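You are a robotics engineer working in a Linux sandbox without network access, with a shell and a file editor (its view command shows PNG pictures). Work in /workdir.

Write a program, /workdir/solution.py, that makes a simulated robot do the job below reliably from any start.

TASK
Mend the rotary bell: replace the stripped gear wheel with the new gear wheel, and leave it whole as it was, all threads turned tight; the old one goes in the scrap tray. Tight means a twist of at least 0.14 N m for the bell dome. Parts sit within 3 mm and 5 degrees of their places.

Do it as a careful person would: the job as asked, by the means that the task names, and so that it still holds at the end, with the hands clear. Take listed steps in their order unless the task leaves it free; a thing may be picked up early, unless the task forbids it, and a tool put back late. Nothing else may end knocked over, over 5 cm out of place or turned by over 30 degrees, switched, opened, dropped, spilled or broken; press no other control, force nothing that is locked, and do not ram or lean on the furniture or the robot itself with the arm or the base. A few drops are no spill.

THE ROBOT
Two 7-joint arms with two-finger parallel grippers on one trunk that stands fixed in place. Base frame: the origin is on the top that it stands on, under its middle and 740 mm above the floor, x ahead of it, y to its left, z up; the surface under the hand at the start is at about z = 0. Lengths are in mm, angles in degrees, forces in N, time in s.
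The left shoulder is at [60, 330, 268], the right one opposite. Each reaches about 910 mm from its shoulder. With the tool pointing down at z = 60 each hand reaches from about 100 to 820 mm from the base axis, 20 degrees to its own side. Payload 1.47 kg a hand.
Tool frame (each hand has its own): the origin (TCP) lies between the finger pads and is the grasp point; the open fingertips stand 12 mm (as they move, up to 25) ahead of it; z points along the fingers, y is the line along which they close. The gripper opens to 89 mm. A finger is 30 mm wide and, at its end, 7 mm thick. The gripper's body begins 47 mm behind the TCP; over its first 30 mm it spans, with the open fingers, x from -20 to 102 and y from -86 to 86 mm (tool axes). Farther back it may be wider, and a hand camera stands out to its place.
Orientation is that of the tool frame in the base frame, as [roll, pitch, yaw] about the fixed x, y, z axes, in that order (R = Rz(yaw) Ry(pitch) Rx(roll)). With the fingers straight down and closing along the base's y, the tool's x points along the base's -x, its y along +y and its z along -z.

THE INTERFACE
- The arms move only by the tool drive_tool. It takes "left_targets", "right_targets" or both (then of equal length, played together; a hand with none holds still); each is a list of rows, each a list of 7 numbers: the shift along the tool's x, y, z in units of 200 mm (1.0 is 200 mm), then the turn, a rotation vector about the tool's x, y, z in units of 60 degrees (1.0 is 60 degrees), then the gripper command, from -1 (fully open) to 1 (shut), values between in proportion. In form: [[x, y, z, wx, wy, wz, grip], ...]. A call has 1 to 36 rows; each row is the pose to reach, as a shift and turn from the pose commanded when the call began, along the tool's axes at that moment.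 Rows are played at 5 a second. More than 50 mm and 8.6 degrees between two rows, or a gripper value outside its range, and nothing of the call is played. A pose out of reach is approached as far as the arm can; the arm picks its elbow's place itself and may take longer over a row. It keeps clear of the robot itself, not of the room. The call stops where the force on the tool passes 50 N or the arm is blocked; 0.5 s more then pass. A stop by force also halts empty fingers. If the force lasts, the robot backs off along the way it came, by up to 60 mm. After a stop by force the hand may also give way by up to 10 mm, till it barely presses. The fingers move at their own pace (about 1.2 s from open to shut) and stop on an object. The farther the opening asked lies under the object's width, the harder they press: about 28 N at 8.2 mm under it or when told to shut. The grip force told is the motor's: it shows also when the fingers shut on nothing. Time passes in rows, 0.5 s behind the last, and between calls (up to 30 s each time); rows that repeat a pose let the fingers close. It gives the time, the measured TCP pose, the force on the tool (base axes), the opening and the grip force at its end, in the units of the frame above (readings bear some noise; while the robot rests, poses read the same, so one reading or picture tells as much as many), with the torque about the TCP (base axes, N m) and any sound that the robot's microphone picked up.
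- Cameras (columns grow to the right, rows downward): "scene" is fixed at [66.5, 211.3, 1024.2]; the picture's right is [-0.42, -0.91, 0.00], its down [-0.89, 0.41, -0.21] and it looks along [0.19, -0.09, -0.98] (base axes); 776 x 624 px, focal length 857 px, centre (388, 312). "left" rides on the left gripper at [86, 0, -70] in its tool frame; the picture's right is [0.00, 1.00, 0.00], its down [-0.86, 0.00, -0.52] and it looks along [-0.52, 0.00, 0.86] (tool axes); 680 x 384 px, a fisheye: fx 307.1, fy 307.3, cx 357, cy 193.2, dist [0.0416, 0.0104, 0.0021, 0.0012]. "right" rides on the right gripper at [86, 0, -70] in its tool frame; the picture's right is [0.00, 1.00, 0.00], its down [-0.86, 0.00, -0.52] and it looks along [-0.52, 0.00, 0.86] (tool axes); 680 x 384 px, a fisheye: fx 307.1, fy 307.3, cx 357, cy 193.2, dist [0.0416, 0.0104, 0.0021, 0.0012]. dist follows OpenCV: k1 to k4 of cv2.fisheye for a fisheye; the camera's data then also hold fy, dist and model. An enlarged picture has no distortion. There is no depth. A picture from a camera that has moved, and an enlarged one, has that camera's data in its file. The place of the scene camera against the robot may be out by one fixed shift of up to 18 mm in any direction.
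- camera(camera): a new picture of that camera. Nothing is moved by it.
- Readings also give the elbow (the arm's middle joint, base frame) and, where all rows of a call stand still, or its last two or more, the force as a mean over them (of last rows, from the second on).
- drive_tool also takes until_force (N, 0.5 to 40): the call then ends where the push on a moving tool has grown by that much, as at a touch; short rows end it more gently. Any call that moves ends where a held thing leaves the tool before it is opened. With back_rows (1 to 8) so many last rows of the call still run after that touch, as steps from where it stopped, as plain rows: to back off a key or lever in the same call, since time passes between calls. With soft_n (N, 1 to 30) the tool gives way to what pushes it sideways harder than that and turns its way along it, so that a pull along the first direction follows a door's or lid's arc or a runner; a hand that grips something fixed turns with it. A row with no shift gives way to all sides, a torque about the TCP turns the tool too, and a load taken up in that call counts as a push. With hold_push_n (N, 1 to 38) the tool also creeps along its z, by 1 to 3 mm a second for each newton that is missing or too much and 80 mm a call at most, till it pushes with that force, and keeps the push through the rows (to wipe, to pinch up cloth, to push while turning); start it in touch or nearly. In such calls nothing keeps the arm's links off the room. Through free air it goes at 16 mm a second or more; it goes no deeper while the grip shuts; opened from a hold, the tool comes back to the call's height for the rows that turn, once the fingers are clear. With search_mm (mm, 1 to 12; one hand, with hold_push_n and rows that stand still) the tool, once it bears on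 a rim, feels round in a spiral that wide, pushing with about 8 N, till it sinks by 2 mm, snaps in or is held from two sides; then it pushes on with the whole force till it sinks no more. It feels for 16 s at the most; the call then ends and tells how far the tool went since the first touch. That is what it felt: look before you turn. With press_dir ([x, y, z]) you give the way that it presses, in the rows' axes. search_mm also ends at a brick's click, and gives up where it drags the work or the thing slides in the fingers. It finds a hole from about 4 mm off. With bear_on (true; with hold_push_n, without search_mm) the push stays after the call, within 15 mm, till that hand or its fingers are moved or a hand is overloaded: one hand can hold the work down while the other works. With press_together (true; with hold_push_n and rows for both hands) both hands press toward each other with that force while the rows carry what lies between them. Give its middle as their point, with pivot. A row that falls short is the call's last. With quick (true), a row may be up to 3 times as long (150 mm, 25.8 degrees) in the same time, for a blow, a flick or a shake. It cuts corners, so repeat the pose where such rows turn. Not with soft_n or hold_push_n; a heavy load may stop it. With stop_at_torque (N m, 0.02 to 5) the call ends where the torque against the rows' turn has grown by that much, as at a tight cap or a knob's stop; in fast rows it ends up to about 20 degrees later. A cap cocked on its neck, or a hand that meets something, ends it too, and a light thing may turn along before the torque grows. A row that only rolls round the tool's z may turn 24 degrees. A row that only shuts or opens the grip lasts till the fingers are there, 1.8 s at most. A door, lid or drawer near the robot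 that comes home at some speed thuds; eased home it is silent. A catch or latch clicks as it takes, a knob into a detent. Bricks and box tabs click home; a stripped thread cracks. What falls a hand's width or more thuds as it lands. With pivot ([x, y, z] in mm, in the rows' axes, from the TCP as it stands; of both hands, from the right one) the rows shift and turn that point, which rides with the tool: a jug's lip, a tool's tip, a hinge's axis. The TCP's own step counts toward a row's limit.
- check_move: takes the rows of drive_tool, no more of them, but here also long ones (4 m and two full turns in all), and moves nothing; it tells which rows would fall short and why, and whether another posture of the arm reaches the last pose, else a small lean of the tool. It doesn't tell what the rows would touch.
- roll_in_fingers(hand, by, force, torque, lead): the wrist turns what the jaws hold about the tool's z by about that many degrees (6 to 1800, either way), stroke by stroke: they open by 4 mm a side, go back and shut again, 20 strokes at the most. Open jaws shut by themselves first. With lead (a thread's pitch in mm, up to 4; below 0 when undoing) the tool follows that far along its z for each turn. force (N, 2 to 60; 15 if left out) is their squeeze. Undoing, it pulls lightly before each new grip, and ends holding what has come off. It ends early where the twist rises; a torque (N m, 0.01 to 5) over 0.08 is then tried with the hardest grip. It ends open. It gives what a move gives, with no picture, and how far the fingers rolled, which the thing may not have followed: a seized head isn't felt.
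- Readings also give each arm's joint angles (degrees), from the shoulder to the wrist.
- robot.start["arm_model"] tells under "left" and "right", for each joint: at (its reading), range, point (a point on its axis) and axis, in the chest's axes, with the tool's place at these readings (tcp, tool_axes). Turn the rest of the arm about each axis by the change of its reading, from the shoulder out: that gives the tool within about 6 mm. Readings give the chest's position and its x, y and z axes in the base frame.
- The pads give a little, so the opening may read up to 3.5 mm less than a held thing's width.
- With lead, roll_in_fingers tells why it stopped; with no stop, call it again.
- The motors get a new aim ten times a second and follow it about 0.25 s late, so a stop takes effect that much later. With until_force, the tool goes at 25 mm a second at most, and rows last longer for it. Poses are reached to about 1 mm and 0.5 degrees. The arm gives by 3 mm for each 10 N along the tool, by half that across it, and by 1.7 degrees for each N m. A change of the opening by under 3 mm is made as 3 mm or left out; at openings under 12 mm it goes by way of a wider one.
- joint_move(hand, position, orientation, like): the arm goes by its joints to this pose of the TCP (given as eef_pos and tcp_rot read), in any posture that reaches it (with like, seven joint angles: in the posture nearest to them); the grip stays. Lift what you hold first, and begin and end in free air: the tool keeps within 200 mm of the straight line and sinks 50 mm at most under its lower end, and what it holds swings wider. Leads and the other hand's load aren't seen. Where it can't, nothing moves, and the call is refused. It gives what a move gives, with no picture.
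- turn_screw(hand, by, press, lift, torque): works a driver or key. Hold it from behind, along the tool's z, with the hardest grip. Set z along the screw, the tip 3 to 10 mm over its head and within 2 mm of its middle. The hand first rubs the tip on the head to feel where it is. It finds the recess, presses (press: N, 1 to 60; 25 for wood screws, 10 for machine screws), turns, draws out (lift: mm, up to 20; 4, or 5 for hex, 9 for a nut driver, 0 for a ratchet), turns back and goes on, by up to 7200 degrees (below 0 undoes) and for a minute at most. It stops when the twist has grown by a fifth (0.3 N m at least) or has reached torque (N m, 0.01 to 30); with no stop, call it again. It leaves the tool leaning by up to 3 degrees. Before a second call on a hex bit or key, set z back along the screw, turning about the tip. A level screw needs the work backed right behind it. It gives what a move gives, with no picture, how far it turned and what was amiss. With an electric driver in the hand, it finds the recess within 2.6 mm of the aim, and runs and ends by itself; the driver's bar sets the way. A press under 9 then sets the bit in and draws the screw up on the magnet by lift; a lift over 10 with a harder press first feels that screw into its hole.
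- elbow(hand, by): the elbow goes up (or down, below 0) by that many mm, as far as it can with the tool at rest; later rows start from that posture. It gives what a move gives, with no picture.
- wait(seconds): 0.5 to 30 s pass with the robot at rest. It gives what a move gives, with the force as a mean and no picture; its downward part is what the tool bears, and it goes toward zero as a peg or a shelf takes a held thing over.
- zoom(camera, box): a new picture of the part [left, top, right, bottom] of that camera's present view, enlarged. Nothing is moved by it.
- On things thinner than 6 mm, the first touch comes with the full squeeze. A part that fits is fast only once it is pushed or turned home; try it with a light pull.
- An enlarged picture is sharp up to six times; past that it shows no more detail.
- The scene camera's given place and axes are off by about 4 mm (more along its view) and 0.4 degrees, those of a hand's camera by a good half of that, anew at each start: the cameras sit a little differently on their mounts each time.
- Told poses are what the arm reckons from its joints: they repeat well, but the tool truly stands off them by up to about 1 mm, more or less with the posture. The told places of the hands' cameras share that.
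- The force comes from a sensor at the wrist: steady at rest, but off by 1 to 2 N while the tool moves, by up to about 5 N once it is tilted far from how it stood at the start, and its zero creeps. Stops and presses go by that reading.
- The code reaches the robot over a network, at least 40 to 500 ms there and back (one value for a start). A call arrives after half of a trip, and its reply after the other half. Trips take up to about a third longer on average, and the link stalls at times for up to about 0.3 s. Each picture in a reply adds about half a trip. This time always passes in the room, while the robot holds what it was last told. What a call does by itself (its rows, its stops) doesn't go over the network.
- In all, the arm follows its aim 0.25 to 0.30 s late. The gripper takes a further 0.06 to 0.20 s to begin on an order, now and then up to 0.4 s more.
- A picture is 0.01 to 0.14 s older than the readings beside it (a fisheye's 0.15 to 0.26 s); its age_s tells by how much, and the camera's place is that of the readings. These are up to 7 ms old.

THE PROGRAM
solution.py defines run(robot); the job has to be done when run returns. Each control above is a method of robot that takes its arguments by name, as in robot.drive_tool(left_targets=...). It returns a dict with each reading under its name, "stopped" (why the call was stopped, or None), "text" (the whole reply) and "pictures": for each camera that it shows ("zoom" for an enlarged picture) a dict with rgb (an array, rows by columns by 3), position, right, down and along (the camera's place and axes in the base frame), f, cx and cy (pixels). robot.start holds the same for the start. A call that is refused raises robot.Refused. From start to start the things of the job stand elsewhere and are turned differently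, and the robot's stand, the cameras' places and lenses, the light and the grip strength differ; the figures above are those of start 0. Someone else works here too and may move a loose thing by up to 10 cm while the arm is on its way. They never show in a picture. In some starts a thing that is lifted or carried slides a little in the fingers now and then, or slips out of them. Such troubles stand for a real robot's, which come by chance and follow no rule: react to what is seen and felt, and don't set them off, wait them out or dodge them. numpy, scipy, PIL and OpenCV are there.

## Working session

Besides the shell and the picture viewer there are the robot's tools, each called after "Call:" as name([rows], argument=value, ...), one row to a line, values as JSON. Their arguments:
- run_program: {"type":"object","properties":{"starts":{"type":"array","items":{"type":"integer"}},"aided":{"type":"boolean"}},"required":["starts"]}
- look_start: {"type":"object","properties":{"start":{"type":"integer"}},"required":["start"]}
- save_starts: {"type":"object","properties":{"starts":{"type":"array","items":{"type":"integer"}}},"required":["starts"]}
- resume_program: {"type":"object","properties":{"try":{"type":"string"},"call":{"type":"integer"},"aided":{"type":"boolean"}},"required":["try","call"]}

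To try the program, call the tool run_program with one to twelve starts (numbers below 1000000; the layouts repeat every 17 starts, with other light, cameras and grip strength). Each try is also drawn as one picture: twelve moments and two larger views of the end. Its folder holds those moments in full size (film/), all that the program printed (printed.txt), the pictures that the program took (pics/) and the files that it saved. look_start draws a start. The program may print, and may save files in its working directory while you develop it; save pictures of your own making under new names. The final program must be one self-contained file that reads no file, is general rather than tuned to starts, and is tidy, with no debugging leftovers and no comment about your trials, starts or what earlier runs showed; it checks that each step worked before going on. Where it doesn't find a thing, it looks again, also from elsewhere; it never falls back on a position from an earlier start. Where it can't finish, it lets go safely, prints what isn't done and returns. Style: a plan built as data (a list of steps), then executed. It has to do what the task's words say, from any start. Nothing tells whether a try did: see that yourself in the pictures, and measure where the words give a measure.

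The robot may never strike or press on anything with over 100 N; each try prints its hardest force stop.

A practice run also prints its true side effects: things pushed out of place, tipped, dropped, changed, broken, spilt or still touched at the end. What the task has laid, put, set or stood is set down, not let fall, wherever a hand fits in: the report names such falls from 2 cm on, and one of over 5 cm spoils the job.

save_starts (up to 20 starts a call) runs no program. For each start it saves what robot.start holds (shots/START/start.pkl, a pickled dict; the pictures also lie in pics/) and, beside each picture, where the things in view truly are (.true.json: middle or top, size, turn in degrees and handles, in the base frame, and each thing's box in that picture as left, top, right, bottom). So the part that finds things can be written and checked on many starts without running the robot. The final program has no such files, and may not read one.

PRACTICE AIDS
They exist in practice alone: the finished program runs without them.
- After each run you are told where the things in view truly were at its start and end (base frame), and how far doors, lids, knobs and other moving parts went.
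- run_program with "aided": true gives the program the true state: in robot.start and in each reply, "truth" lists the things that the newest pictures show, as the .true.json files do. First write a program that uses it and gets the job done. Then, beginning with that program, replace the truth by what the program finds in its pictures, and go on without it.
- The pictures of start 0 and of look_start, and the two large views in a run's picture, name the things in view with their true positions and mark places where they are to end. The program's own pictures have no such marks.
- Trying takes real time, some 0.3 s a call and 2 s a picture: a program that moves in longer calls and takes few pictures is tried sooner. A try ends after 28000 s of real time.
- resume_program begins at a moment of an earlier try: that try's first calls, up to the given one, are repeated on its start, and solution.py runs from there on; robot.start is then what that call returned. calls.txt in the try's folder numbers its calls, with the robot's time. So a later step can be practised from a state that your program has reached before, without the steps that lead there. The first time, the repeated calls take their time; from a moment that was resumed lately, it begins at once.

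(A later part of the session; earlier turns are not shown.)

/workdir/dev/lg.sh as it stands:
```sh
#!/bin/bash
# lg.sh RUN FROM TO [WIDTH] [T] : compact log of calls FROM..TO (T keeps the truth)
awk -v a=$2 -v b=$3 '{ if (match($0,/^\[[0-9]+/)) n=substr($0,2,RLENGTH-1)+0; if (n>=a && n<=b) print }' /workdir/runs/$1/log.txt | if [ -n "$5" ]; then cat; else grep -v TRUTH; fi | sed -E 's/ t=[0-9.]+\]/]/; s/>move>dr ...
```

Call:
run_program(starts=[70,71,72,73,74,75], aided=true)

```text
start 70: the program ran to its end; ended at 1186 s after 748 calls; force stops 0; side effects: none; picture: runs/053_start70/film.png
truly, at the start (base frame, mm): new gear wheel middle [184.0, 115.0, 6.0], turned -156.0 degrees; bell dome middle [318.0, 170.0, 74.0], turned -90.0 degrees; bell scrap top [205.0, 33.0, 4.0], turned 166.0 degrees; bell parts board middle [388.0, 340.0, 10.0], turned -90.0 degrees; bell leaflet middle [577.0, 280.0, 133.0], turned -81.0 degrees; thumb lever middle [296.0, 186.0, 56.0], turned to -0.0 degrees (shut 0.0, open 24.0); pedal ball race middle [328.0, 700.0, 23.0], turned -90.0 degrees; blue plug middle [387.0, -138.0, 6.0], turned 90.0 degrees; pedal ball race middle [265.0, 693.0, 23.0], turned -90.0 degrees; pedal reflector middle [328.0, 770.0, 40.0], turned -90.0 degrees; blue plug middle [387.0, -202.0, 6.0], turned 90.0 degrees; scrap tray middle [205.0, 33.0, 13.0], turned 166.0 degrees; pedal parts board middle [293.0, 755.0, 13.0], turned -90.0 degrees; blue lead middle [288.0, -170.0, 3.0]; black plug middle [387.0, -248.0, 6.0], turned 90.0 degrees; pedal reflector middle [328.0, 820.0, 40.0], turned 90.0 degrees
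truly, at the end (base frame, mm): new gear wheel middle [318.0, 156.0, 61.0], turned -159.0 degrees; bell striker middle [318.0, 170.0, 64.0], turned -90.0 degrees; retaining collar middle [180.0, -100.0, 4.0], turned 103.0 degrees; bell dome middle [381.0, 21.0, 14.0], turned -140.0 degrees; stripped gear wheel middle [206.0, 31.0, 10.0], turned -91.0 degrees; bell scrap top [205.0, 33.0, 4.0], turned 166.0 degrees; scrap tray middle [205.0, 33.0, 13.0], turned 166.0 degrees; blue lead middle [288.0, -170.0, 3.0]; blue plug middle [387.0, -138.0, 6.0], turned 90.0 degrees; black lead middle [287.0, -280.0, 3.0]; blue plug middle [387.0, -202.0, 6.0], turned 90.0 degrees; black plug middle [387.0, -248.0, 6.0], turned 90.0 degrees; thumb lever middle [296.0, 186.0, 56.0], turned to -0.0 degrees (shut 0.0, open 24.0); black plug middle [387.0, -312.0, 6.0], turned 90.0 degrees; white plug middle [387.0, -357.0, 6.0], turned 90.0 degrees
truly, parts that move: thumb lever turns from 0 (shut) to 24 (open) degrees: -0 at the start, -0 to -0 on the way, -0 at the end
[336] put the collar back: the fingers did not close on the retaining collar
[393] put the collar back: the fingers did not close on the retaining collar
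[452] put the collar back: the fingers did not close on the retaining collar
[511] put the collar back: the fingers did not close on the retaining collar
[567] put the collar back: the fingers did not close on the retaining collar
[626] put the collar back: the fingers did not close on the retaining collar
[686] put the collar back: the fingers did not close on the retaining collar
[745] put the collar back: the hand did not get to [177. -87.  36.]: out of reach
[748] Not done: put the collar back; snap the collar home; start the dome on its thread; turn the dome tight; take the hand clear
calls 748 t 1185.4

start 71: the program ran to its end; ended at 896 s after 539 calls; force stops 0; side effects: none; picture: runs/053_start71/film.png
truly, at the start (base frame, mm): new gear wheel middle [103.0, -21.0, 6.0], turned 50.0 degrees; bell dome middle [268.0, 70.0, 74.0], turned -90.0 degrees; bell scrap top [328.0, -100.0, 4.0], turned -90.0 degrees; thumb lever middle [246.0, 86.0, 56.0], turned to -0.0 degrees (shut 0.0, open 24.0); scrap tray middle [328.0, -100.0, 13.0], turned -90.0 degrees; bell leaflet middle [551.0, 98.0, 133.0], turned -88.0 degrees; blue plug middle [337.0, -238.0, 6.0], turned 90.0 degrees; bell parts board middle [338.0, 240.0, 10.0], turned -90.0 degrees; blue plug middle [337.0, -302.0, 6.0], turned 90.0 degrees; blue lead middle [238.0, -270.0, 3.0]; black plug middle [337.0, -348.0, 6.0], turned 90.0 degrees
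truly, at the end (base frame, mm): new gear wheel middle [268.0, 55.0, 61.0], turned -7.0 degrees; bell striker middle [268.0, 70.0, 64.0], turned -90.0 degrees; retaining collar middle [268.0, 70.0, 75.0], turned -171.0 degrees; bell dome middle [268.0, 70.0, 74.0], turned 41.0 degrees; stripped gear wheel middle [327.0, -103.0, 10.0], turned -20.0 degrees; bell scrap top [328.0, -100.0, 4.0], turned -90.0 degrees; thumb lever middle [246.0, 86.0, 56.0], turned to -0.0 degrees (shut 0.0, open 24.0); scrap tray middle [328.0, -100.0, 13.0], turned -90.0 degrees; bell parts board middle [339.0, 239.0, 10.0], turned -90.0 degrees; bell leaflet middle [551.0, 98.0, 133.0], turned -88.0 degrees; white plug middle [337.0, -457.0, 6.0], turned 90.0 degrees; black plug middle [337.0, -412.0, 6.0], turned 90.0 degrees; black lead middle [238.0, -380.0, 3.0]; black plug middle [337.0, -348.0, 6.0], turned 90.0 degrees; blue plug middle [337.0, -302.0, 6.0], turned 90.0 degrees; blue plug middle [337.0, -238.0, 6.0], turned 90.0 degrees
truly, parts that move: thumb lever turns from 0 (shut) to 24 (open) degrees: -0 at the start, -0 to -0 on the way, -0 at the end
[539] The bell is mended.
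calls 539 t 896.1

start 72: the program ran to its end; ended at 1044 s after 633 calls; force stops 0; side effects: none; picture: runs/053_start72/film.png
truly, at the start (base frame, mm): new gear wheel middle [224.0, 12.0, 6.0], turned -27.0 degrees; bell dome middle [318.0, 20.0, 74.0], turned -90.0 degrees; bell scrap top [393.0, -22.0, 4.0], turned -85.0 degrees; bell leaflet middle [577.0, 124.0, 133.0], turned -92.0 degrees; bell parts board middle [388.0, 190.0, 10.0], turned -90.0 degrees; scrap tray middle [393.0, -22.0, 13.0], turned -85.0 degrees; blue plug middle [387.0, -288.0, 6.0], turned 90.0 degrees; thumb lever middle [296.0, 36.0, 56.0], turned to -0.0 degrees (shut 0.0, open 24.0); blue plug middle [387.0, -352.0, 6.0], turned 90.0 degrees; blue lead middle [288.0, -320.0, 3.0]; black plug middle [387.0, -398.0, 6.0], turned 90.0 degrees; black plug middle [387.0, -462.0, 6.0], turned 90.0 degrees; black lead middle [288.0, -430.0, 3.0]
truly, at the end (base frame, mm): new gear wheel middle [318.0, 6.0, 61.0], turned -21.0 degrees; bell striker middle [318.0, 20.0, 64.0], turned -89.0 degrees; retaining collar middle [318.0, 20.0, 75.0], turned -112.0 degrees; bell dome middle [318.0, 20.0, 74.0], turned 46.0 degrees; stripped gear wheel middle [392.0, -23.0, 10.0], turned -156.0 degrees; bell scrap top [393.0, -22.0, 4.0], turned -85.0 degrees; thumb lever middle [296.0, 36.0, 56.0], turned to -0.0 degrees (shut 0.0, open 24.0); scrap tray middle [393.0, -22.0, 13.0], turned -85.0 degrees; bell parts board middle [388.0, 190.0, 10.0], turned -90.0 degrees; bell leaflet middle [577.0, 124.0, 133.0], turned -92.0 degrees; black lead middle [288.0, -430.0, 3.0]; white plug middle [387.0, -507.0, 6.0], turned 90.0 degrees; black plug middle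 [387.0, -462.0, 6.0], turned 90.0 degrees; black plug middle [387.0, -398.0, 6.0], turned 90.0 degrees; blue lead middle [288.0, -320.0, 3.0]; blue plug middle [387.0, -352.0, 6.0], turned 90.0 degrees
truly, parts that move: thumb lever turns from 0 (shut) to 24 (open) degrees: -0 at the start, -0 to -0 on the way, -0 at the end
[210] fit the new gear wheel: the fingers did not close on the new gear wheel
[441] snap the collar home: the collar did not snap, so it is taken to be upside down
[633] The bell is mended.
calls 633 t 1044.0

start 73: the program ran to its end; ended at 811 s after 672 calls; force stops 0; side effects: none; picture: runs/053_start73/film.png
truly, at the start (base frame, mm): new gear wheel middle [340.0, -18.0, 6.0], turned 114.0 degrees; bell dome middle [268.0, 70.0, 74.0], turned -90.0 degrees; bell scrap top [213.0, -90.0, 4.0], turned 144.0 degrees; bell leaflet middle [546.0, 28.0, 133.0], turned -93.0 degrees; bell parts board middle [338.0, 240.0, 10.0], turned -90.0 degrees; thumb lever middle [246.0, 86.0, 56.0], turned to -0.0 degrees (shut 0.0, open 24.0); blue plug middle [337.0, -238.0, 6.0], turned 90.0 degrees; scrap tray middle [213.0, -90.0, 13.0], turned 144.0 degrees; blue plug middle [337.0, -302.0, 6.0], turned 90.0 degrees; blue lead middle [238.0, -270.0, 3.0]; black plug middle [337.0, -348.0, 6.0], turned 90.0 degrees; black plug middle [337.0, -412.0, 6.0], turned 90.0 degrees
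truly, at the end (base frame, mm): bell dome middle [268.0, 70.0, 74.0], turned 44.0 degrees; stripped gear wheel middle [216.0, -95.0, 10.0], turned -105.0 degrees; bell scrap top [213.0, -90.0, 4.0], turned 143.0 degrees; thumb lever middle [246.0, 86.0, 56.0], turned to -0.0 degrees (shut 0.0, open 24.0); scrap tray middle [213.0, -90.0, 13.0], turned 143.0 degrees; bell parts board middle [338.0, 239.0, 10.0], turned -90.0 degrees; bell leaflet middle [546.0, 28.0, 133.0], turned -93.0 degrees; white plug middle [337.0, -457.0, 6.0], turned 90.0 degrees; black plug middle [337.0, -412.0, 6.0], turned 90.0 degrees; black lead middle [237.0, -380.0, 3.0]; black plug middle [337.0, -348.0, 6.0], turned 90.0 degrees; blue plug middle [337.0, -302.0, 6.0], turned 90.0 degrees; blue plug middle [337.0, -238.0, 6.0], turned 90.0 degrees; blue lead middle [238.0, -270.0, 3.0]
truly, parts that move: thumb lever turns from 0 (shut) to 24 (open) degrees: -0 at the start, -0 to -0 on the way, -0 at the end
[326] put the collar back: the hand did not get to [165.  55.  33.]: out of reach
[672] The bell is mended.
calls 672 t 810.8

start 74: the program ran to its end; ended at 4196 s after 2752 calls; force stops 0; side effects: none; picture: runs/053_start74/film.png
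truly, at the start (base frame, mm): new gear wheel middle [265.0, -40.0, 6.0], turned 26.0 degrees; bell dome middle [268.0, 170.0, 74.0], turned -90.0 degrees; bell scrap top [145.0, -14.0, 4.0], turned -96.0 degrees; blue plug middle [337.0, -138.0, 6.0], turned 90.0 degrees; bell leaflet middle [554.0, 225.0, 133.0], turned -88.0 degrees; bell parts board middle [338.0, 340.0, 10.0], turned -90.0 degrees; blue plug middle [337.0, -202.0, 6.0], turned 90.0 degrees; thumb lever middle [246.0, 186.0, 56.0], turned to -0.0 degrees (shut 0.0, open 24.0); black plug middle [337.0, -248.0, 6.0], turned 90.0 degrees; blue lead middle [238.0, -170.0, 3.0]
truly, at the end (base frame, mm): new gear wheel middle [268.0, 155.0, 61.0], turned 21.0 degrees; bell striker middle [268.0, 170.0, 64.0], turned -89.0 degrees; retaining collar middle [360.0, 199.0, 4.0], turned -145.0 degrees; bell dome middle [360.0, 39.0, 14.0], turned -140.0 degrees; stripped gear wheel middle [146.0, -23.0, 10.0], turned -25.0 degrees; bell scrap top [145.0, -14.0, 4.0], turned -96.0 degrees; thumb lever middle [246.0, 186.0, 56.0], turned to -0.0 degrees (shut 0.0, open 24.0); bell leaflet middle [554.0, 225.0, 133.0], turned -88.0 degrees; bell parts board middle [340.0, 340.0, 10.0], turned -90.0 degrees; scrap tray middle [145.0, -14.0, 13.0], turned -96.0 degrees; blue plug middle [337.0, -138.0, 6.0], turned 90.0 degrees; white plug middle [337.0, -357.0, 6.0], turned 90.0 degrees; black plug middle [337.0, -312.0, 6.0], turned 90.0 degrees; black lead middle [238.0, -280.0, 3.0]; blue lead middle [238.0, -170.0, 3.0]; blue plug middle [337.0, -202.0, 6.0], turned 90.0 degrees
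truly, parts that move: thumb lever turns from 0 (shut) to 24 (open) degrees: -0 at the start, -0 to -0 on the way, -0 at the end
[596] put the collar back: the retaining collar does not stand up
[903] put the collar back: the retaining collar does not stand up
[1215] put the collar back: the retaining collar does not stand up
[1517] put the collar back: the retaining collar does not stand up
[1827] put the collar back: the retaining collar does not stand up
[2142] put the collar back: the retaining collar does not stand up
[2442] put the collar back: the retaining collar does not stand up
[2751] put the collar back: the retaining collar does not stand up
[2752] Not done: put the collar back; snap the collar home; start the dome on its thread; turn the dome tight; take the hand clear
calls 2752 t 4195.7

start 75: the program ran to its end; ended at 689 s after 465 calls; force stops 0; side effects: none; picture: runs/053_start75/film.png
truly, at the start (base frame, mm): new gear wheel middle [376.0, -73.0, 6.0], turned 9.0 degrees; bell dome middle [318.0, 20.0, 74.0], turned -90.0 degrees; bell scrap top [187.0, -157.0, 4.0], turned 50.0 degrees; thumb lever middle [296.0, 36.0, 56.0], turned to -0.0 degrees (shut 0.0, open 24.0); bell leaflet middle [550.0, 69.0, 133.0], turned -93.0 degrees; bell parts board middle [388.0, 190.0, 10.0], turned -90.0 degrees; blue plug middle [387.0, -288.0, 6.0], turned 90.0 degrees; blue lead middle [288.0, -320.0, 3.0]; scrap tray middle [187.0, -157.0, 13.0], turned 50.0 degrees; blue plug middle [387.0, -352.0, 6.0], turned 90.0 degrees; black plug middle [387.0, -398.0, 6.0], turned 90.0 degrees; black lead middle [288.0, -430.0, 3.0]; black plug middle [387.0, -462.0, 6.0], turned 90.0 degrees
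truly, at the end (base frame, mm): new gear wheel middle [318.0, 5.0, 61.0], turned -21.0 degrees; bell striker middle [318.0, 20.0, 64.0], turned -89.0 degrees; retaining collar middle [318.0, 20.0, 75.0], turned -41.0 degrees; bell dome middle [318.0, 20.0, 74.0], turned 60.0 degrees; stripped gear wheel middle [185.0, -162.0, 10.0], turned -60.0 degrees; bell scrap top [187.0, -157.0, 4.0], turned 50.0 degrees; thumb lever middle [296.0, 36.0, 56.0], turned to -0.0 degrees (shut 0.0, open 24.0); bell leaflet middle [550.0, 69.0, 133.0], turned -93.0 degrees; bell parts board middle [388.0, 189.0, 10.0], turned -90.0 degrees; scrap tray middle [187.0, -157.0, 13.0], turned 50.0 degrees; black lead middle [288.0, -430.0, 3.0]; white plug middle [387.0, -507.0, 6.0], turned 90.0 degrees; black plug middle [387.0, -462.0, 6.0], turned 90.0 degrees; black plug middle [387.0, -398.0, 6.0], turned 90.0 degrees; blue lead middle [288.0, -320.0, 3.0]; blue plug middle [387.0, -352.0, 6.0], turned 90.0 degrees
truly, parts that move: thumb lever turns from 0 (shut) to 24 (open) degrees: -0 at the start, -0 to -0 on the way, -0 at the end
[465] The bell is mended.
calls 465 t 689.4
```

```bash
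cd /workdir && cp dev/old/final_v8.py solution.py; for r in 70 71 72 73 74 75; do echo "== $r"; grep "TRUTH retaining collar" runs/053_start$r/log.txt | awk '{n=substr($1,2)+0; t=$NF; z=$(NF-2); sub(/\]/,"",z); k=(t<20?"up":(t>160?"FLIP":(t>80&&t<100?"side":"tilt")))":"(z+0<8?"low":"hi"); if (n>270 && k!=p && c++<34) printf "%d:%s(%s) ", n,k,t; p=k}'; echo; done; dev/lg.sh 053_start70 326 338 190 T | grep -v "TRUTH \(bell\|new\|str\|scrap\)"
```

```text
== 70
274:up:low(0) 305:up:hi(1) 313:up:low(1) 362:up:hi(0) 370:up:low(0) 421:up:hi(0) 429:up:low(0) 480:up:hi(0) 488:up:low(0) 538:up:hi(0) 544:up:low(0) 595:up:hi(0) 603:up:low(0) 655:up:hi(0) 663:up:low(0) 714:up:hi(0) 722:up:low(0) 
== 71
292:up:low(0) 323:up:hi(0) 331:up:low(0) 362:up:hi(4) 364:tilt:hi(63) 368:side:hi(90) 373:side:low(90) 402:side:hi(90) 409:tilt:hi(23) 411:tilt:low(23) 412:up:low(0) 443:up:hi(0) 
== 72
308:up:low(0) 340:up:hi(0) 342:tilt:hi(62) 345:side:hi(88) 350:FLIP:low(180) 374:FLIP:hi(179) 434:FLIP:low(180) 468:FLIP:hi(179) 477:FLIP:low(180) 507:FLIP:hi(178) 509:tilt:hi(118) 519:side:hi(92) 524:up:low(0) 550:up:hi(0) 
== 73
285:up:low(0) 314:up:hi(1) 316:tilt:hi(62) 323:side:hi(81) 324:tilt:hi(80) 509:side:hi(90) 510:up:low(0) 571:up:hi(0) 
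== 74
285:up:low(0) 315:up:hi(0) 323:up:low(0) 355:up:hi(0) 363:up:low(0) 393:up:hi(0) 401:up:low(0) 433:up:hi(0) 441:up:low(0) 473:up:hi(0) 481:up:low(0) 511:up:hi(0) 519:up:low(0) 549:up:hi(0) 558:up:low(0) 585:up:hi(0) 593:up:low(0) 624:up:hi(0) 633:up:low(0) 665:up:hi(0) 673:up:low(0) 702:up:hi(0) 710:up:low(0) 739:up:hi(0) 745:up:low(0) 774:up:hi(0) 782:up:low(0) 814:up:hi(0) 822:up:low(0) 851:up:hi(0) 859:up:low(0) 891:up:hi(1) 900:up:low(0) 928:up:hi(0) 
== 75
288:up:low(0) 322:up:hi(0) 324:tilt:hi(62) 329:side:hi(88) 334:up:low(0) 374:up:hi(0) 
[326] inspect>travel>mv 7 pos [271.2, -100.0, 142.4] yaw -90.3 F [0.5, 0.3, -0.2] Tz 0.0 op 60.5 0.1 J [36, 9, 29, 122, -5, 50, -22]
[327] FIT inspect retaining collar [ 180. -100. 0.] 14 -> [ 180.72 -100.88 0.33] yaw 0.2 tilt 3.3 mid [ 180.9 -100.8 4.3] like 0.83 score 0.70 1s
[328] look_round>travel>mv 5 pos [181.0, -101.3, 141.4] yaw -90.0 F [0.5, 0.2, 0.0] Tz 0.01 op 60.5 0.0 J [41, 3, 34, 130, -2, 48, -14]
[329] pick_up>take_fallen>reach_in>look_round>wide_view camera
[330] pick_up>take_fallen>reach_in>roomiest>reaches check every row is in reach
[331] pick_up>take_fallen>reach_in>grip 1 pos [181.3, -101.3, 141.3] yaw -90.0 F [0.5, 0.2, -0.1] Tz 0.01 op 24.5 0.1 J [41, 3, 34, 129, -2, 48, -14]
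[332] reach_in>travel>mv 4 pos [176.9, -87.7, 141.6] yaw -74.8 F [0.4, 0.1, -0.1] Tz 0.01 op 24.5 0.0 J [41, 0, 34, 132, 0, 48, 0]
[333] take_fallen>reach_in>mv 9 pos [177.3, -87.0, 142.6] yaw -75.1 F [0.1, -1.0, 0.2] Tz 0.02 op 24.5 0.1 J [98, 16, -26, 169, -6, -65, 7]
[334] take_fallen>reach_in>mv 12 {uf 5} pos [176.9, -87.7, 36.1] yaw -75.0 F [-0.3, -2.4, 1.9] Tz 0.11 op 24.5 0.1 J [94, 50, -18, 157, -1, -86, 15]
[335] pick_up>take_fallen>reach_in>drive 8 {uf 4} pos [177.2, -87.2, 35.6] yaw -75.0 F [0.0, -0.9, 1.4] Tz 0.04 op 24.5 0.1 ['stopped in row 3: TOUCH'] J [94, 49, -18, 157, -1, -86, 15]
[336] pick_up>take_fallen>close_fingers>grip 1 pos [177.7, -87.2, 35.7] yaw -74.3 F [-0.9, -1.5, 2.0] Tz 0.14 op 0.0 20.3 J [93, 49, -18, 157, -1, -86, 15]
[336] PRINT put the collar back: the fingers did not close on the retaining collar
[337] let_go>grip 1 pos [177.7, -87.2, 35.8] yaw -74.3 F [-0.9, -1.1, 2.0] Tz 0.12 op 0.0 20.4 J [93, 49, -18, 157, -1, -86, 15]
[338] let_go>rise>mv 7 pos [177.6, -86.6, 141.6] yaw -74.5 F [0.0, -1.3, 0.1] Tz 0.04 op 0.0 19.9 J [96, 16, -24, 169, -5, -67, 7]
```

```bash
cd /workdir && n=$(grep -n "take_fallen>close_fingers" runs/053_start74/log.txt | head -1 | sed -E 's/^[0-9]+:\[([0-9]+).*/\1/'); dev/lg.sh 053_start74 $((n-4)) $((n+24)) 170 T | grep -v "TRUTH \(bell\|new\|str\|scrap\)" | grep -v check | sed -E 's/ J \[.*//'
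```

```text
[310] take_fallen>reach_in>mv 2 pos [359.6, 170.9, 142.1] yaw -85.5 F [-0.1, -0.1, 0.2] Tz 0.01 op 24.0 0.0
[311] take_fallen>reach_in>mv 12 {uf 5} pos [360.2, 171.0, 36.8] yaw -85.0 F [-0.1, 0.0, 0.2] Tz 0.01 op 24.0 0.0
[312] pick_up>take_fallen>reach_in>drive 8 {uf 4} pos [360.5, 170.9, 25.8] yaw -85.5 F [-0.2, 0.0, 0.2] Tz 0.0 op 24.0 0.0
[313] take_fallen>reach_in>centre_on>drive 2 pos [360.3, 171.0, 25.8] yaw -85.5 F [0.0, 0.1, 0.1] Tz 0.0 op 24.0 0.1
[314] pick_up>take_fallen>close_fingers>grip 1 pos [360.4, 171.0, 25.8] yaw -85.5 F [-0.1, 0.1, 0.3] Tz -0.01 op 12.0 28.2
[315] pick_up>take_fallen>mv 11 pos [359.8, 171.0, 54.0] yaw -85.5 F [-0.2, 0.0, 0.0] Tz 0.0 op 12.0 27.6
[315] TRUTH retaining collar [361.0, 160.0, 32.0] -92.0 0
[316] pick_up>rise>mv 6 pos [360.0, 171.1, 142.3] yaw -85.4 F [0.0, 0.0, -0.1] Tz -0.01 op 12.0 28.0
[316] TRUTH retaining collar [361.0, 160.0, 121.0] -92.0 0
[317] TRUTH retaining collar [361.0, 160.0, 120.0] -92.0 0
[318] lay_down>travel>mv 4 pos [268.7, 170.1, 141.1] yaw -85.5 F [-0.1, -0.1, 0.2] Tz 0.01 op 12.0 27.6
[318] TRUTH retaining collar [270.0, 159.0, 119.0] -92.0 0
[319] pick_up>lay_down>travel>swing 9 pos [268.7, 168.9, 142.5] yaw 84.9 F [-0.1, -0.1, 0.3] Tz -0.01 op 12.0 28.0
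[319] TRUTH retaining collar [270.0, 180.0, 121.0] 78.0 0
[320] lay_down>travel>mv 5 pos [359.4, 189.2, 141.7] yaw 89.8 F [-0.2, -0.1, 0.1] Tz 0.01 op 12.0 27.9
[320] TRUTH retaining collar [360.0, 200.0, 120.0] 83.0 0
[321] pick_up>lay_down>mv 2 pos [359.4, 189.2, 141.7] yaw 89.8 F [-0.1, -0.1, 0.0] Tz 0.0 op 12.0 27.6
[322] pick_up>lay_down>mv 10 {uf 6} pos [359.0, 188.3, 40.2] yaw 90.2 F [0.1, 0.0, 0.1] Tz -0.01 op 12.0 27.5
[322] TRUTH retaining collar [359.0, 199.0, 18.0] 83.0 0
[323] put_on>pick_up>lay_down>drive 16 {uf 3} pos [359.8, 188.8, 25.9] yaw 90.3 F [-0.1, 0.0, 0.9] Tz 0.0 op 12.0 28.2 ['stopped in row 14: TOUCH']
[323] TRUTH retaining collar [360.0, 200.0, 4.0] 83.0 0
[324] pick_up>lay_down>open_fingers>grip 1 pos [359.8, 188.8, 25.8] yaw 90.3 F [0.0, 0.0, 0.2] Tz 0.0 op 26.8 0.0
[325] lay_down>open_fingers>mv 4 pos [359.4, 187.9, 37.7] yaw 90.2 F [0.0, 0.1, -0.1] Tz -0.01 op 26.8 0.1
[326] pick_up>rise>mv 7 pos [359.7, 188.2, 142.3] yaw 90.3 F [-0.2, 0.2, 0.0] Tz -0.01 op 26.8 0.0
[327] put_on>pick_up>grip 1 pos [359.7, 188.2, 142.2] yaw 90.3 F [-0.2, 0.1, 0.1] Tz -0.01 op 26.8 0.1
[328] pick_up>locate>search>grip 1 pos [359.7, 188.2, 142.2] yaw 90.3 F [-0.1, 0.0, 0.1] Tz -0.01 op 60.0 0.1
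[330] inspect>travel>mv 4 pos [268.7, 170.4, 142.3] yaw 90.3 F [0.0, 0.2, 0.1] Tz 0.0 op 60.0 0.0
[331] search>inspect>travel>swing 9 pos [268.5, 170.0, 142.3] yaw -80.1 F [0.0, 0.1, 0.0] Tz 0.0 op 60.0 0.1
[332] search>inspect>travel>swing 1 pos [268.5, 170.1, 142.2] yaw -89.9 F [-0.1, 0.1, 0.1] Tz 0.01 op 60.0 0.0
[333] inspect>travel>mv 6 pos [359.8, 250.2, 141.7] yaw -89.9 F [-0.3, 0.1, 0.1] Tz 0.01 op 60.0 0.0
[336] inspect>travel>mv 5 pos [269.7, 199.8, 141.3] yaw -89.9 F [-0.2, 0.1, 0.2] Tz 0.01 op 60.0 0.1
```

```bash
cd /workdir && ls runs/053_start70/film; grep "reach_in>drive" runs/053_start70/log.txt | sed -E 's/.*\] pick_up>take_fallen>reach_in>drive//' | cut -c1-190 | head -16; echo; grep "reach_in>drive" runs/053_start70/log.txt | grep -o "t=[0-9.]*" | tr '\n' ' '; echo; grep -n "reach_in>drive\|roomiest" runs/053_start74/log.txt | sed -n '12,40p' | sed -E 's/^[0-9]+://; s/ t=[0-9.]+//; s/[a-z_>]*roomiest>reaches//' | cut -c1-130; grep "take_fallen>reach_in>drive" runs/053_start7[1235]/log.txt | sed -E 's/.*start(..).*reach_in>drive/\1/' | cut -c1-190
```

```text
00_0s.png
01_38s.png
02_84s.png
03_124s.png
04_181s.png
05_279s.png
06_391s.png
07_599s.png
08_702s.png
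09_826s.png
10_1020s.png
11_1186s.png
 8 {'until_force': 4} pos [270.6, 375.4, 26.2] rot [-179.9, -0.1, -155.1] F [0.4, 0.3, -0.1] Tz 0.01 op 23.9 0.1  J [12, -25, -38, 178, -35, 27, -146]
 8 {'until_force': 4} pos [177.2, -87.2, 35.6] rot [-179.8, -61.7, -75.0] F [0.0, -0.9, 1.4] Tz 0.04 op 24.5 0.1 ['stopped in row 3: TOUCH'] J [94, 49, -18, 157, -1, -86, 15]
 8 {'until_force': 4} pos [169.7, -101.6, 26.3] rot [179.9, 0.0, -177.2] F [0.4, 0.1, 0.0] Tz 0.01 op 23.9 0.1  J [65, 17, 10, 134, -6, 30, -97]
 8 {'until_force': 4} pos [177.2, -87.6, 35.3] rot [179.8, -61.7, -75.0] F [0.3, -0.9, 1.4] Tz -0.01 op 24.5 0.1 ['stopped in row 3: TOUCH'] J [88, 48, -14, 157, -2, -86, 11]
 8 {'until_force': 4} pos [192.5, -101.9, 26.1] rot [-179.8, 0.3, -3.5] F [0.4, 0.0, 0.1] Tz 0.0 op 23.9 0.1  J [23, 27, 48, 130, -35, 36, 94]
 8 {'until_force': 4} pos [178.5, -86.4, 35.6] rot [179.8, -61.7, -75.0] F [-0.1, -0.9, 1.0] Tz 0.03 op 24.5 0.1 ['stopped in row 3: TOUCH'] J [91, 49, -17, 157, -2, -86, 14]
 8 {'until_force': 4} pos [172.9, -107.0, 26.1] rot [-179.9, -0.1, -140.2] F [0.2, 0.0, 0.1] Tz 0.0 op 23.9 0.0  J [48, 20, 27, 132, -17, 31, -52]
 8 {'until_force': 4} pos [178.0, -86.3, 35.2] rot [179.7, -61.4, -74.7] F [0.0, -1.0, 1.3] Tz 0.03 op 24.5 0.0 ['stopped in row 3: TOUCH'] J [94, 49, -19, 157, -2, -86, 16]
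 8 {'until_force': 4} pos [176.4, -110.4, 26.8] rot [180.0, 0.0, -118.9] F [0.4, 0.0, -0.2] Tz 0.0 op 23.9 0.0  J [51, 20, 24, 132, -15, 31, -33]
 8 {'until_force': 4} pos [176.9, -86.7, 35.4] rot [179.7, -61.7, -74.9] F [0.3, -1.3, 3.3] Tz 0.01 op 23.9 0.1 ['stopped in row 3: TOUCH'] J [89, 48, -14, 157, -2, -86, 12]
 8 {'until_force': 4} pos [170.2, -102.5, 26.1] rot [180.0, 0.0, -170.4] F [0.3, 0.0, -0.1] Tz 0.0 op 23.9 0.2  J [52, 18, 22, 134, -14, 30, -85]
 8 {'until_force': 4} pos [177.7, -88.2, 35.2] rot [179.6, -61.5, -74.5] F [-0.3, -0.9, 1.4] Tz 0.06 op 23.9 0.2 ['stopped in row 3: TOUCH'] J [93, 49, -18, 157, -1, -86, 15]
 8 {'until_force': 4} pos [192.5, -104.0, 26.5] rot [-179.9, -0.2, -13.5] F [0.2, 0.4, -0.1] Tz 0.0 op 23.9 0.0  J [37, 22, 35, 131, -24, 33, 77]
 8 {'until_force': 4} pos [176.4, -85.9, 35.5] rot [-179.9, -61.5, -74.9] F [-0.3, -0.4, 1.1] Tz 0.05 op 23.6 0.0 ['stopped in row 3: TOUCH'] J [90, 48, -15, 158, -1, -86, 12]
 8 {'until_force': 4} pos [173.5, -108.0, 26.2] rot [-180.0, 0.0, -133.0] F [0.0, 0.6, 0.0] Tz 0.0 op 23.9 0.0  J [-41, -40, 116, 129, 53, 46, -94]

t=443.2 t=498.3 t=536.6 t=594.3 t=639.6 t=695.3 t=740.1 t=795.8 t=828.7 t=882.4 t=927.5 t=984.0 t=1022.5 t=1081.2 t=1125.3 
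[388] pick_up>take_fallen>reach_in>drive 8 {'until_force': 4} pos [361.6, 187.9, 26.5] rot [179.8, -0.3, -86.4] F [-0.2, 0.0, 0.0]
[395]  check every row is in reach
[421]  check every row is in reach
[428] pick_up>take_fallen>reach_in>drive 8 {'until_force': 4} pos [349.8, 195.7, 26.0] rot [179.8, 0.2, 21.8] F [-0.2, 0.0, 0.0] T
[435]  check every row is in reach
[461]  check every row is in reach
[468] pick_up>take_fallen>reach_in>drive 8 {'until_force': 4} pos [349.0, 202.8, 26.7] rot [179.9, 0.0, -13.4] F [-0.2, 0.3, 0.0] 
[475]  check every row is in reach
[501]  check every row is in reach
[508] pick_up>take_fallen>reach_in>drive 8 {'until_force': 4} pos [354.0, 191.3, 26.0] rot [180.0, 0.0, 52.8] F [-0.3, 0.1, 0.0] T
[513]  check every row is in reach
[539]  check every row is in reach
[544] pick_up>take_fallen>reach_in>drive 8 {'until_force': 4} pos [358.5, 188.9, 25.6] rot [179.9, -0.2, -99.7] F [0.0, -0.1, 0.0]
[551]  check every row is in reach
[578]  check every row is in reach
[583] pick_up>take_fallen>reach_in>drive 8 {'until_force': 4} pos [363.0, 188.9, 26.2] rot [-179.8, -0.1, -79.0] F [0.3, -0.1, 0.0
[587]  check every row is in reach
[614]  check every row is in reach
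[619] pick_up>take_fallen>reach_in>drive 8 {'until_force': 4} pos [358.8, 187.8, 26.8] rot [179.7, -0.1, -100.4] F [0.2, -0.1, 0.0
[626]  check every row is in reach
[653]  check every row is in reach
[660] pick_up>take_fallen>reach_in>drive 8 {'until_force': 4} pos [349.9, 197.9, 25.8] rot [179.9, 0.1, 11.9] F [0.1, -0.2, -0.2] 
[667]  check every row is in reach
[693]  check every row is in reach
[700] pick_up>take_fallen>reach_in>drive 8 {'until_force': 4} pos [354.2, 208.7, 26.2] rot [180.0, 0.0, -47.9] F [0.2, -0.1, -0.2]
[704]  check every row is in reach
[730]  check every row is in reach
[737] pick_up>take_fallen>reach_in>drive 8 {'until_force': 4} pos [365.8, 209.2, 26.6] rot [179.9, 0.4, 62.8] F [0.3, 0.0, -0.2] T
[741]  check every row is in reach
71 8 {'until_force': 4} pos [350.8, 65.0, 26.2] rot [179.9, -0.1, -27.2] F [0.3, 0.4, 0.0] Tz 0.0 op 24.1 0.1  J [11, 11, 30, 145, -12, 26, 24]
71 8 {'until_force': 4} pos [184.0, 45.3, 26.5] rot [-179.9, -62.0, 99.8] F [0.3, 0.0, -0.6] Tz 0.03 op 24.5 0.1  J [-65, -58, 131, 104, 20, 99, 148]
71 8 {'until_force': 4} pos [175.4, 10.3, 27.1] rot [180.0, 4.3, -148.0] F [0.1, 0.4, -0.3] Tz -0.01 op 24.5 0.0  J [50, 2, 21, 155, -12, 25, -66]
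72 8 {'until_force': 4} pos [216.3, -46.3, 26.6] rot [179.5, -62.1, -74.6] F [0.4, -1.6, 0.0] Tz 0.01 op 24.0 0.1  J [80, 54, -19, 158, -12, -95, 10]
72 8 {'until_force': 4} pos [289.9, -123.5, 25.7] rot [179.9, -0.1, -161.2] F [0.5, -0.2, -0.7] Tz 0.01 op 23.7 0.1  J [90, 29, -27, 119, 21, 37, -113]
72 8 {'until_force': 4} pos [203.0, 6.0, 26.3] rot [-179.9, -61.9, 104.9] F [-0.6, -0.7, 1.3] Tz -0.11 op 24.0 0.1  J [82, 50, -15, 91, 3, 102, 169]
73 8 {'until_force': 4} pos [362.4, 113.8, 26.3] rot [179.6, -62.1, -99.7] F [-3.1, 2.8, 0.1] Tz 0.49 op 24.0 0.0  J [29, 24, -23, 144, 83, 72, -166]
75 8 {'until_force': 4} pos [227.1, 130.9, 26.3] rot [-179.6, -62.0, -120.5] F [-0.2, 0.2, -0.1] Tz 0.07 op 23.9 0.0  J [43, 18, -33, 156, 70, 74, -176]
```

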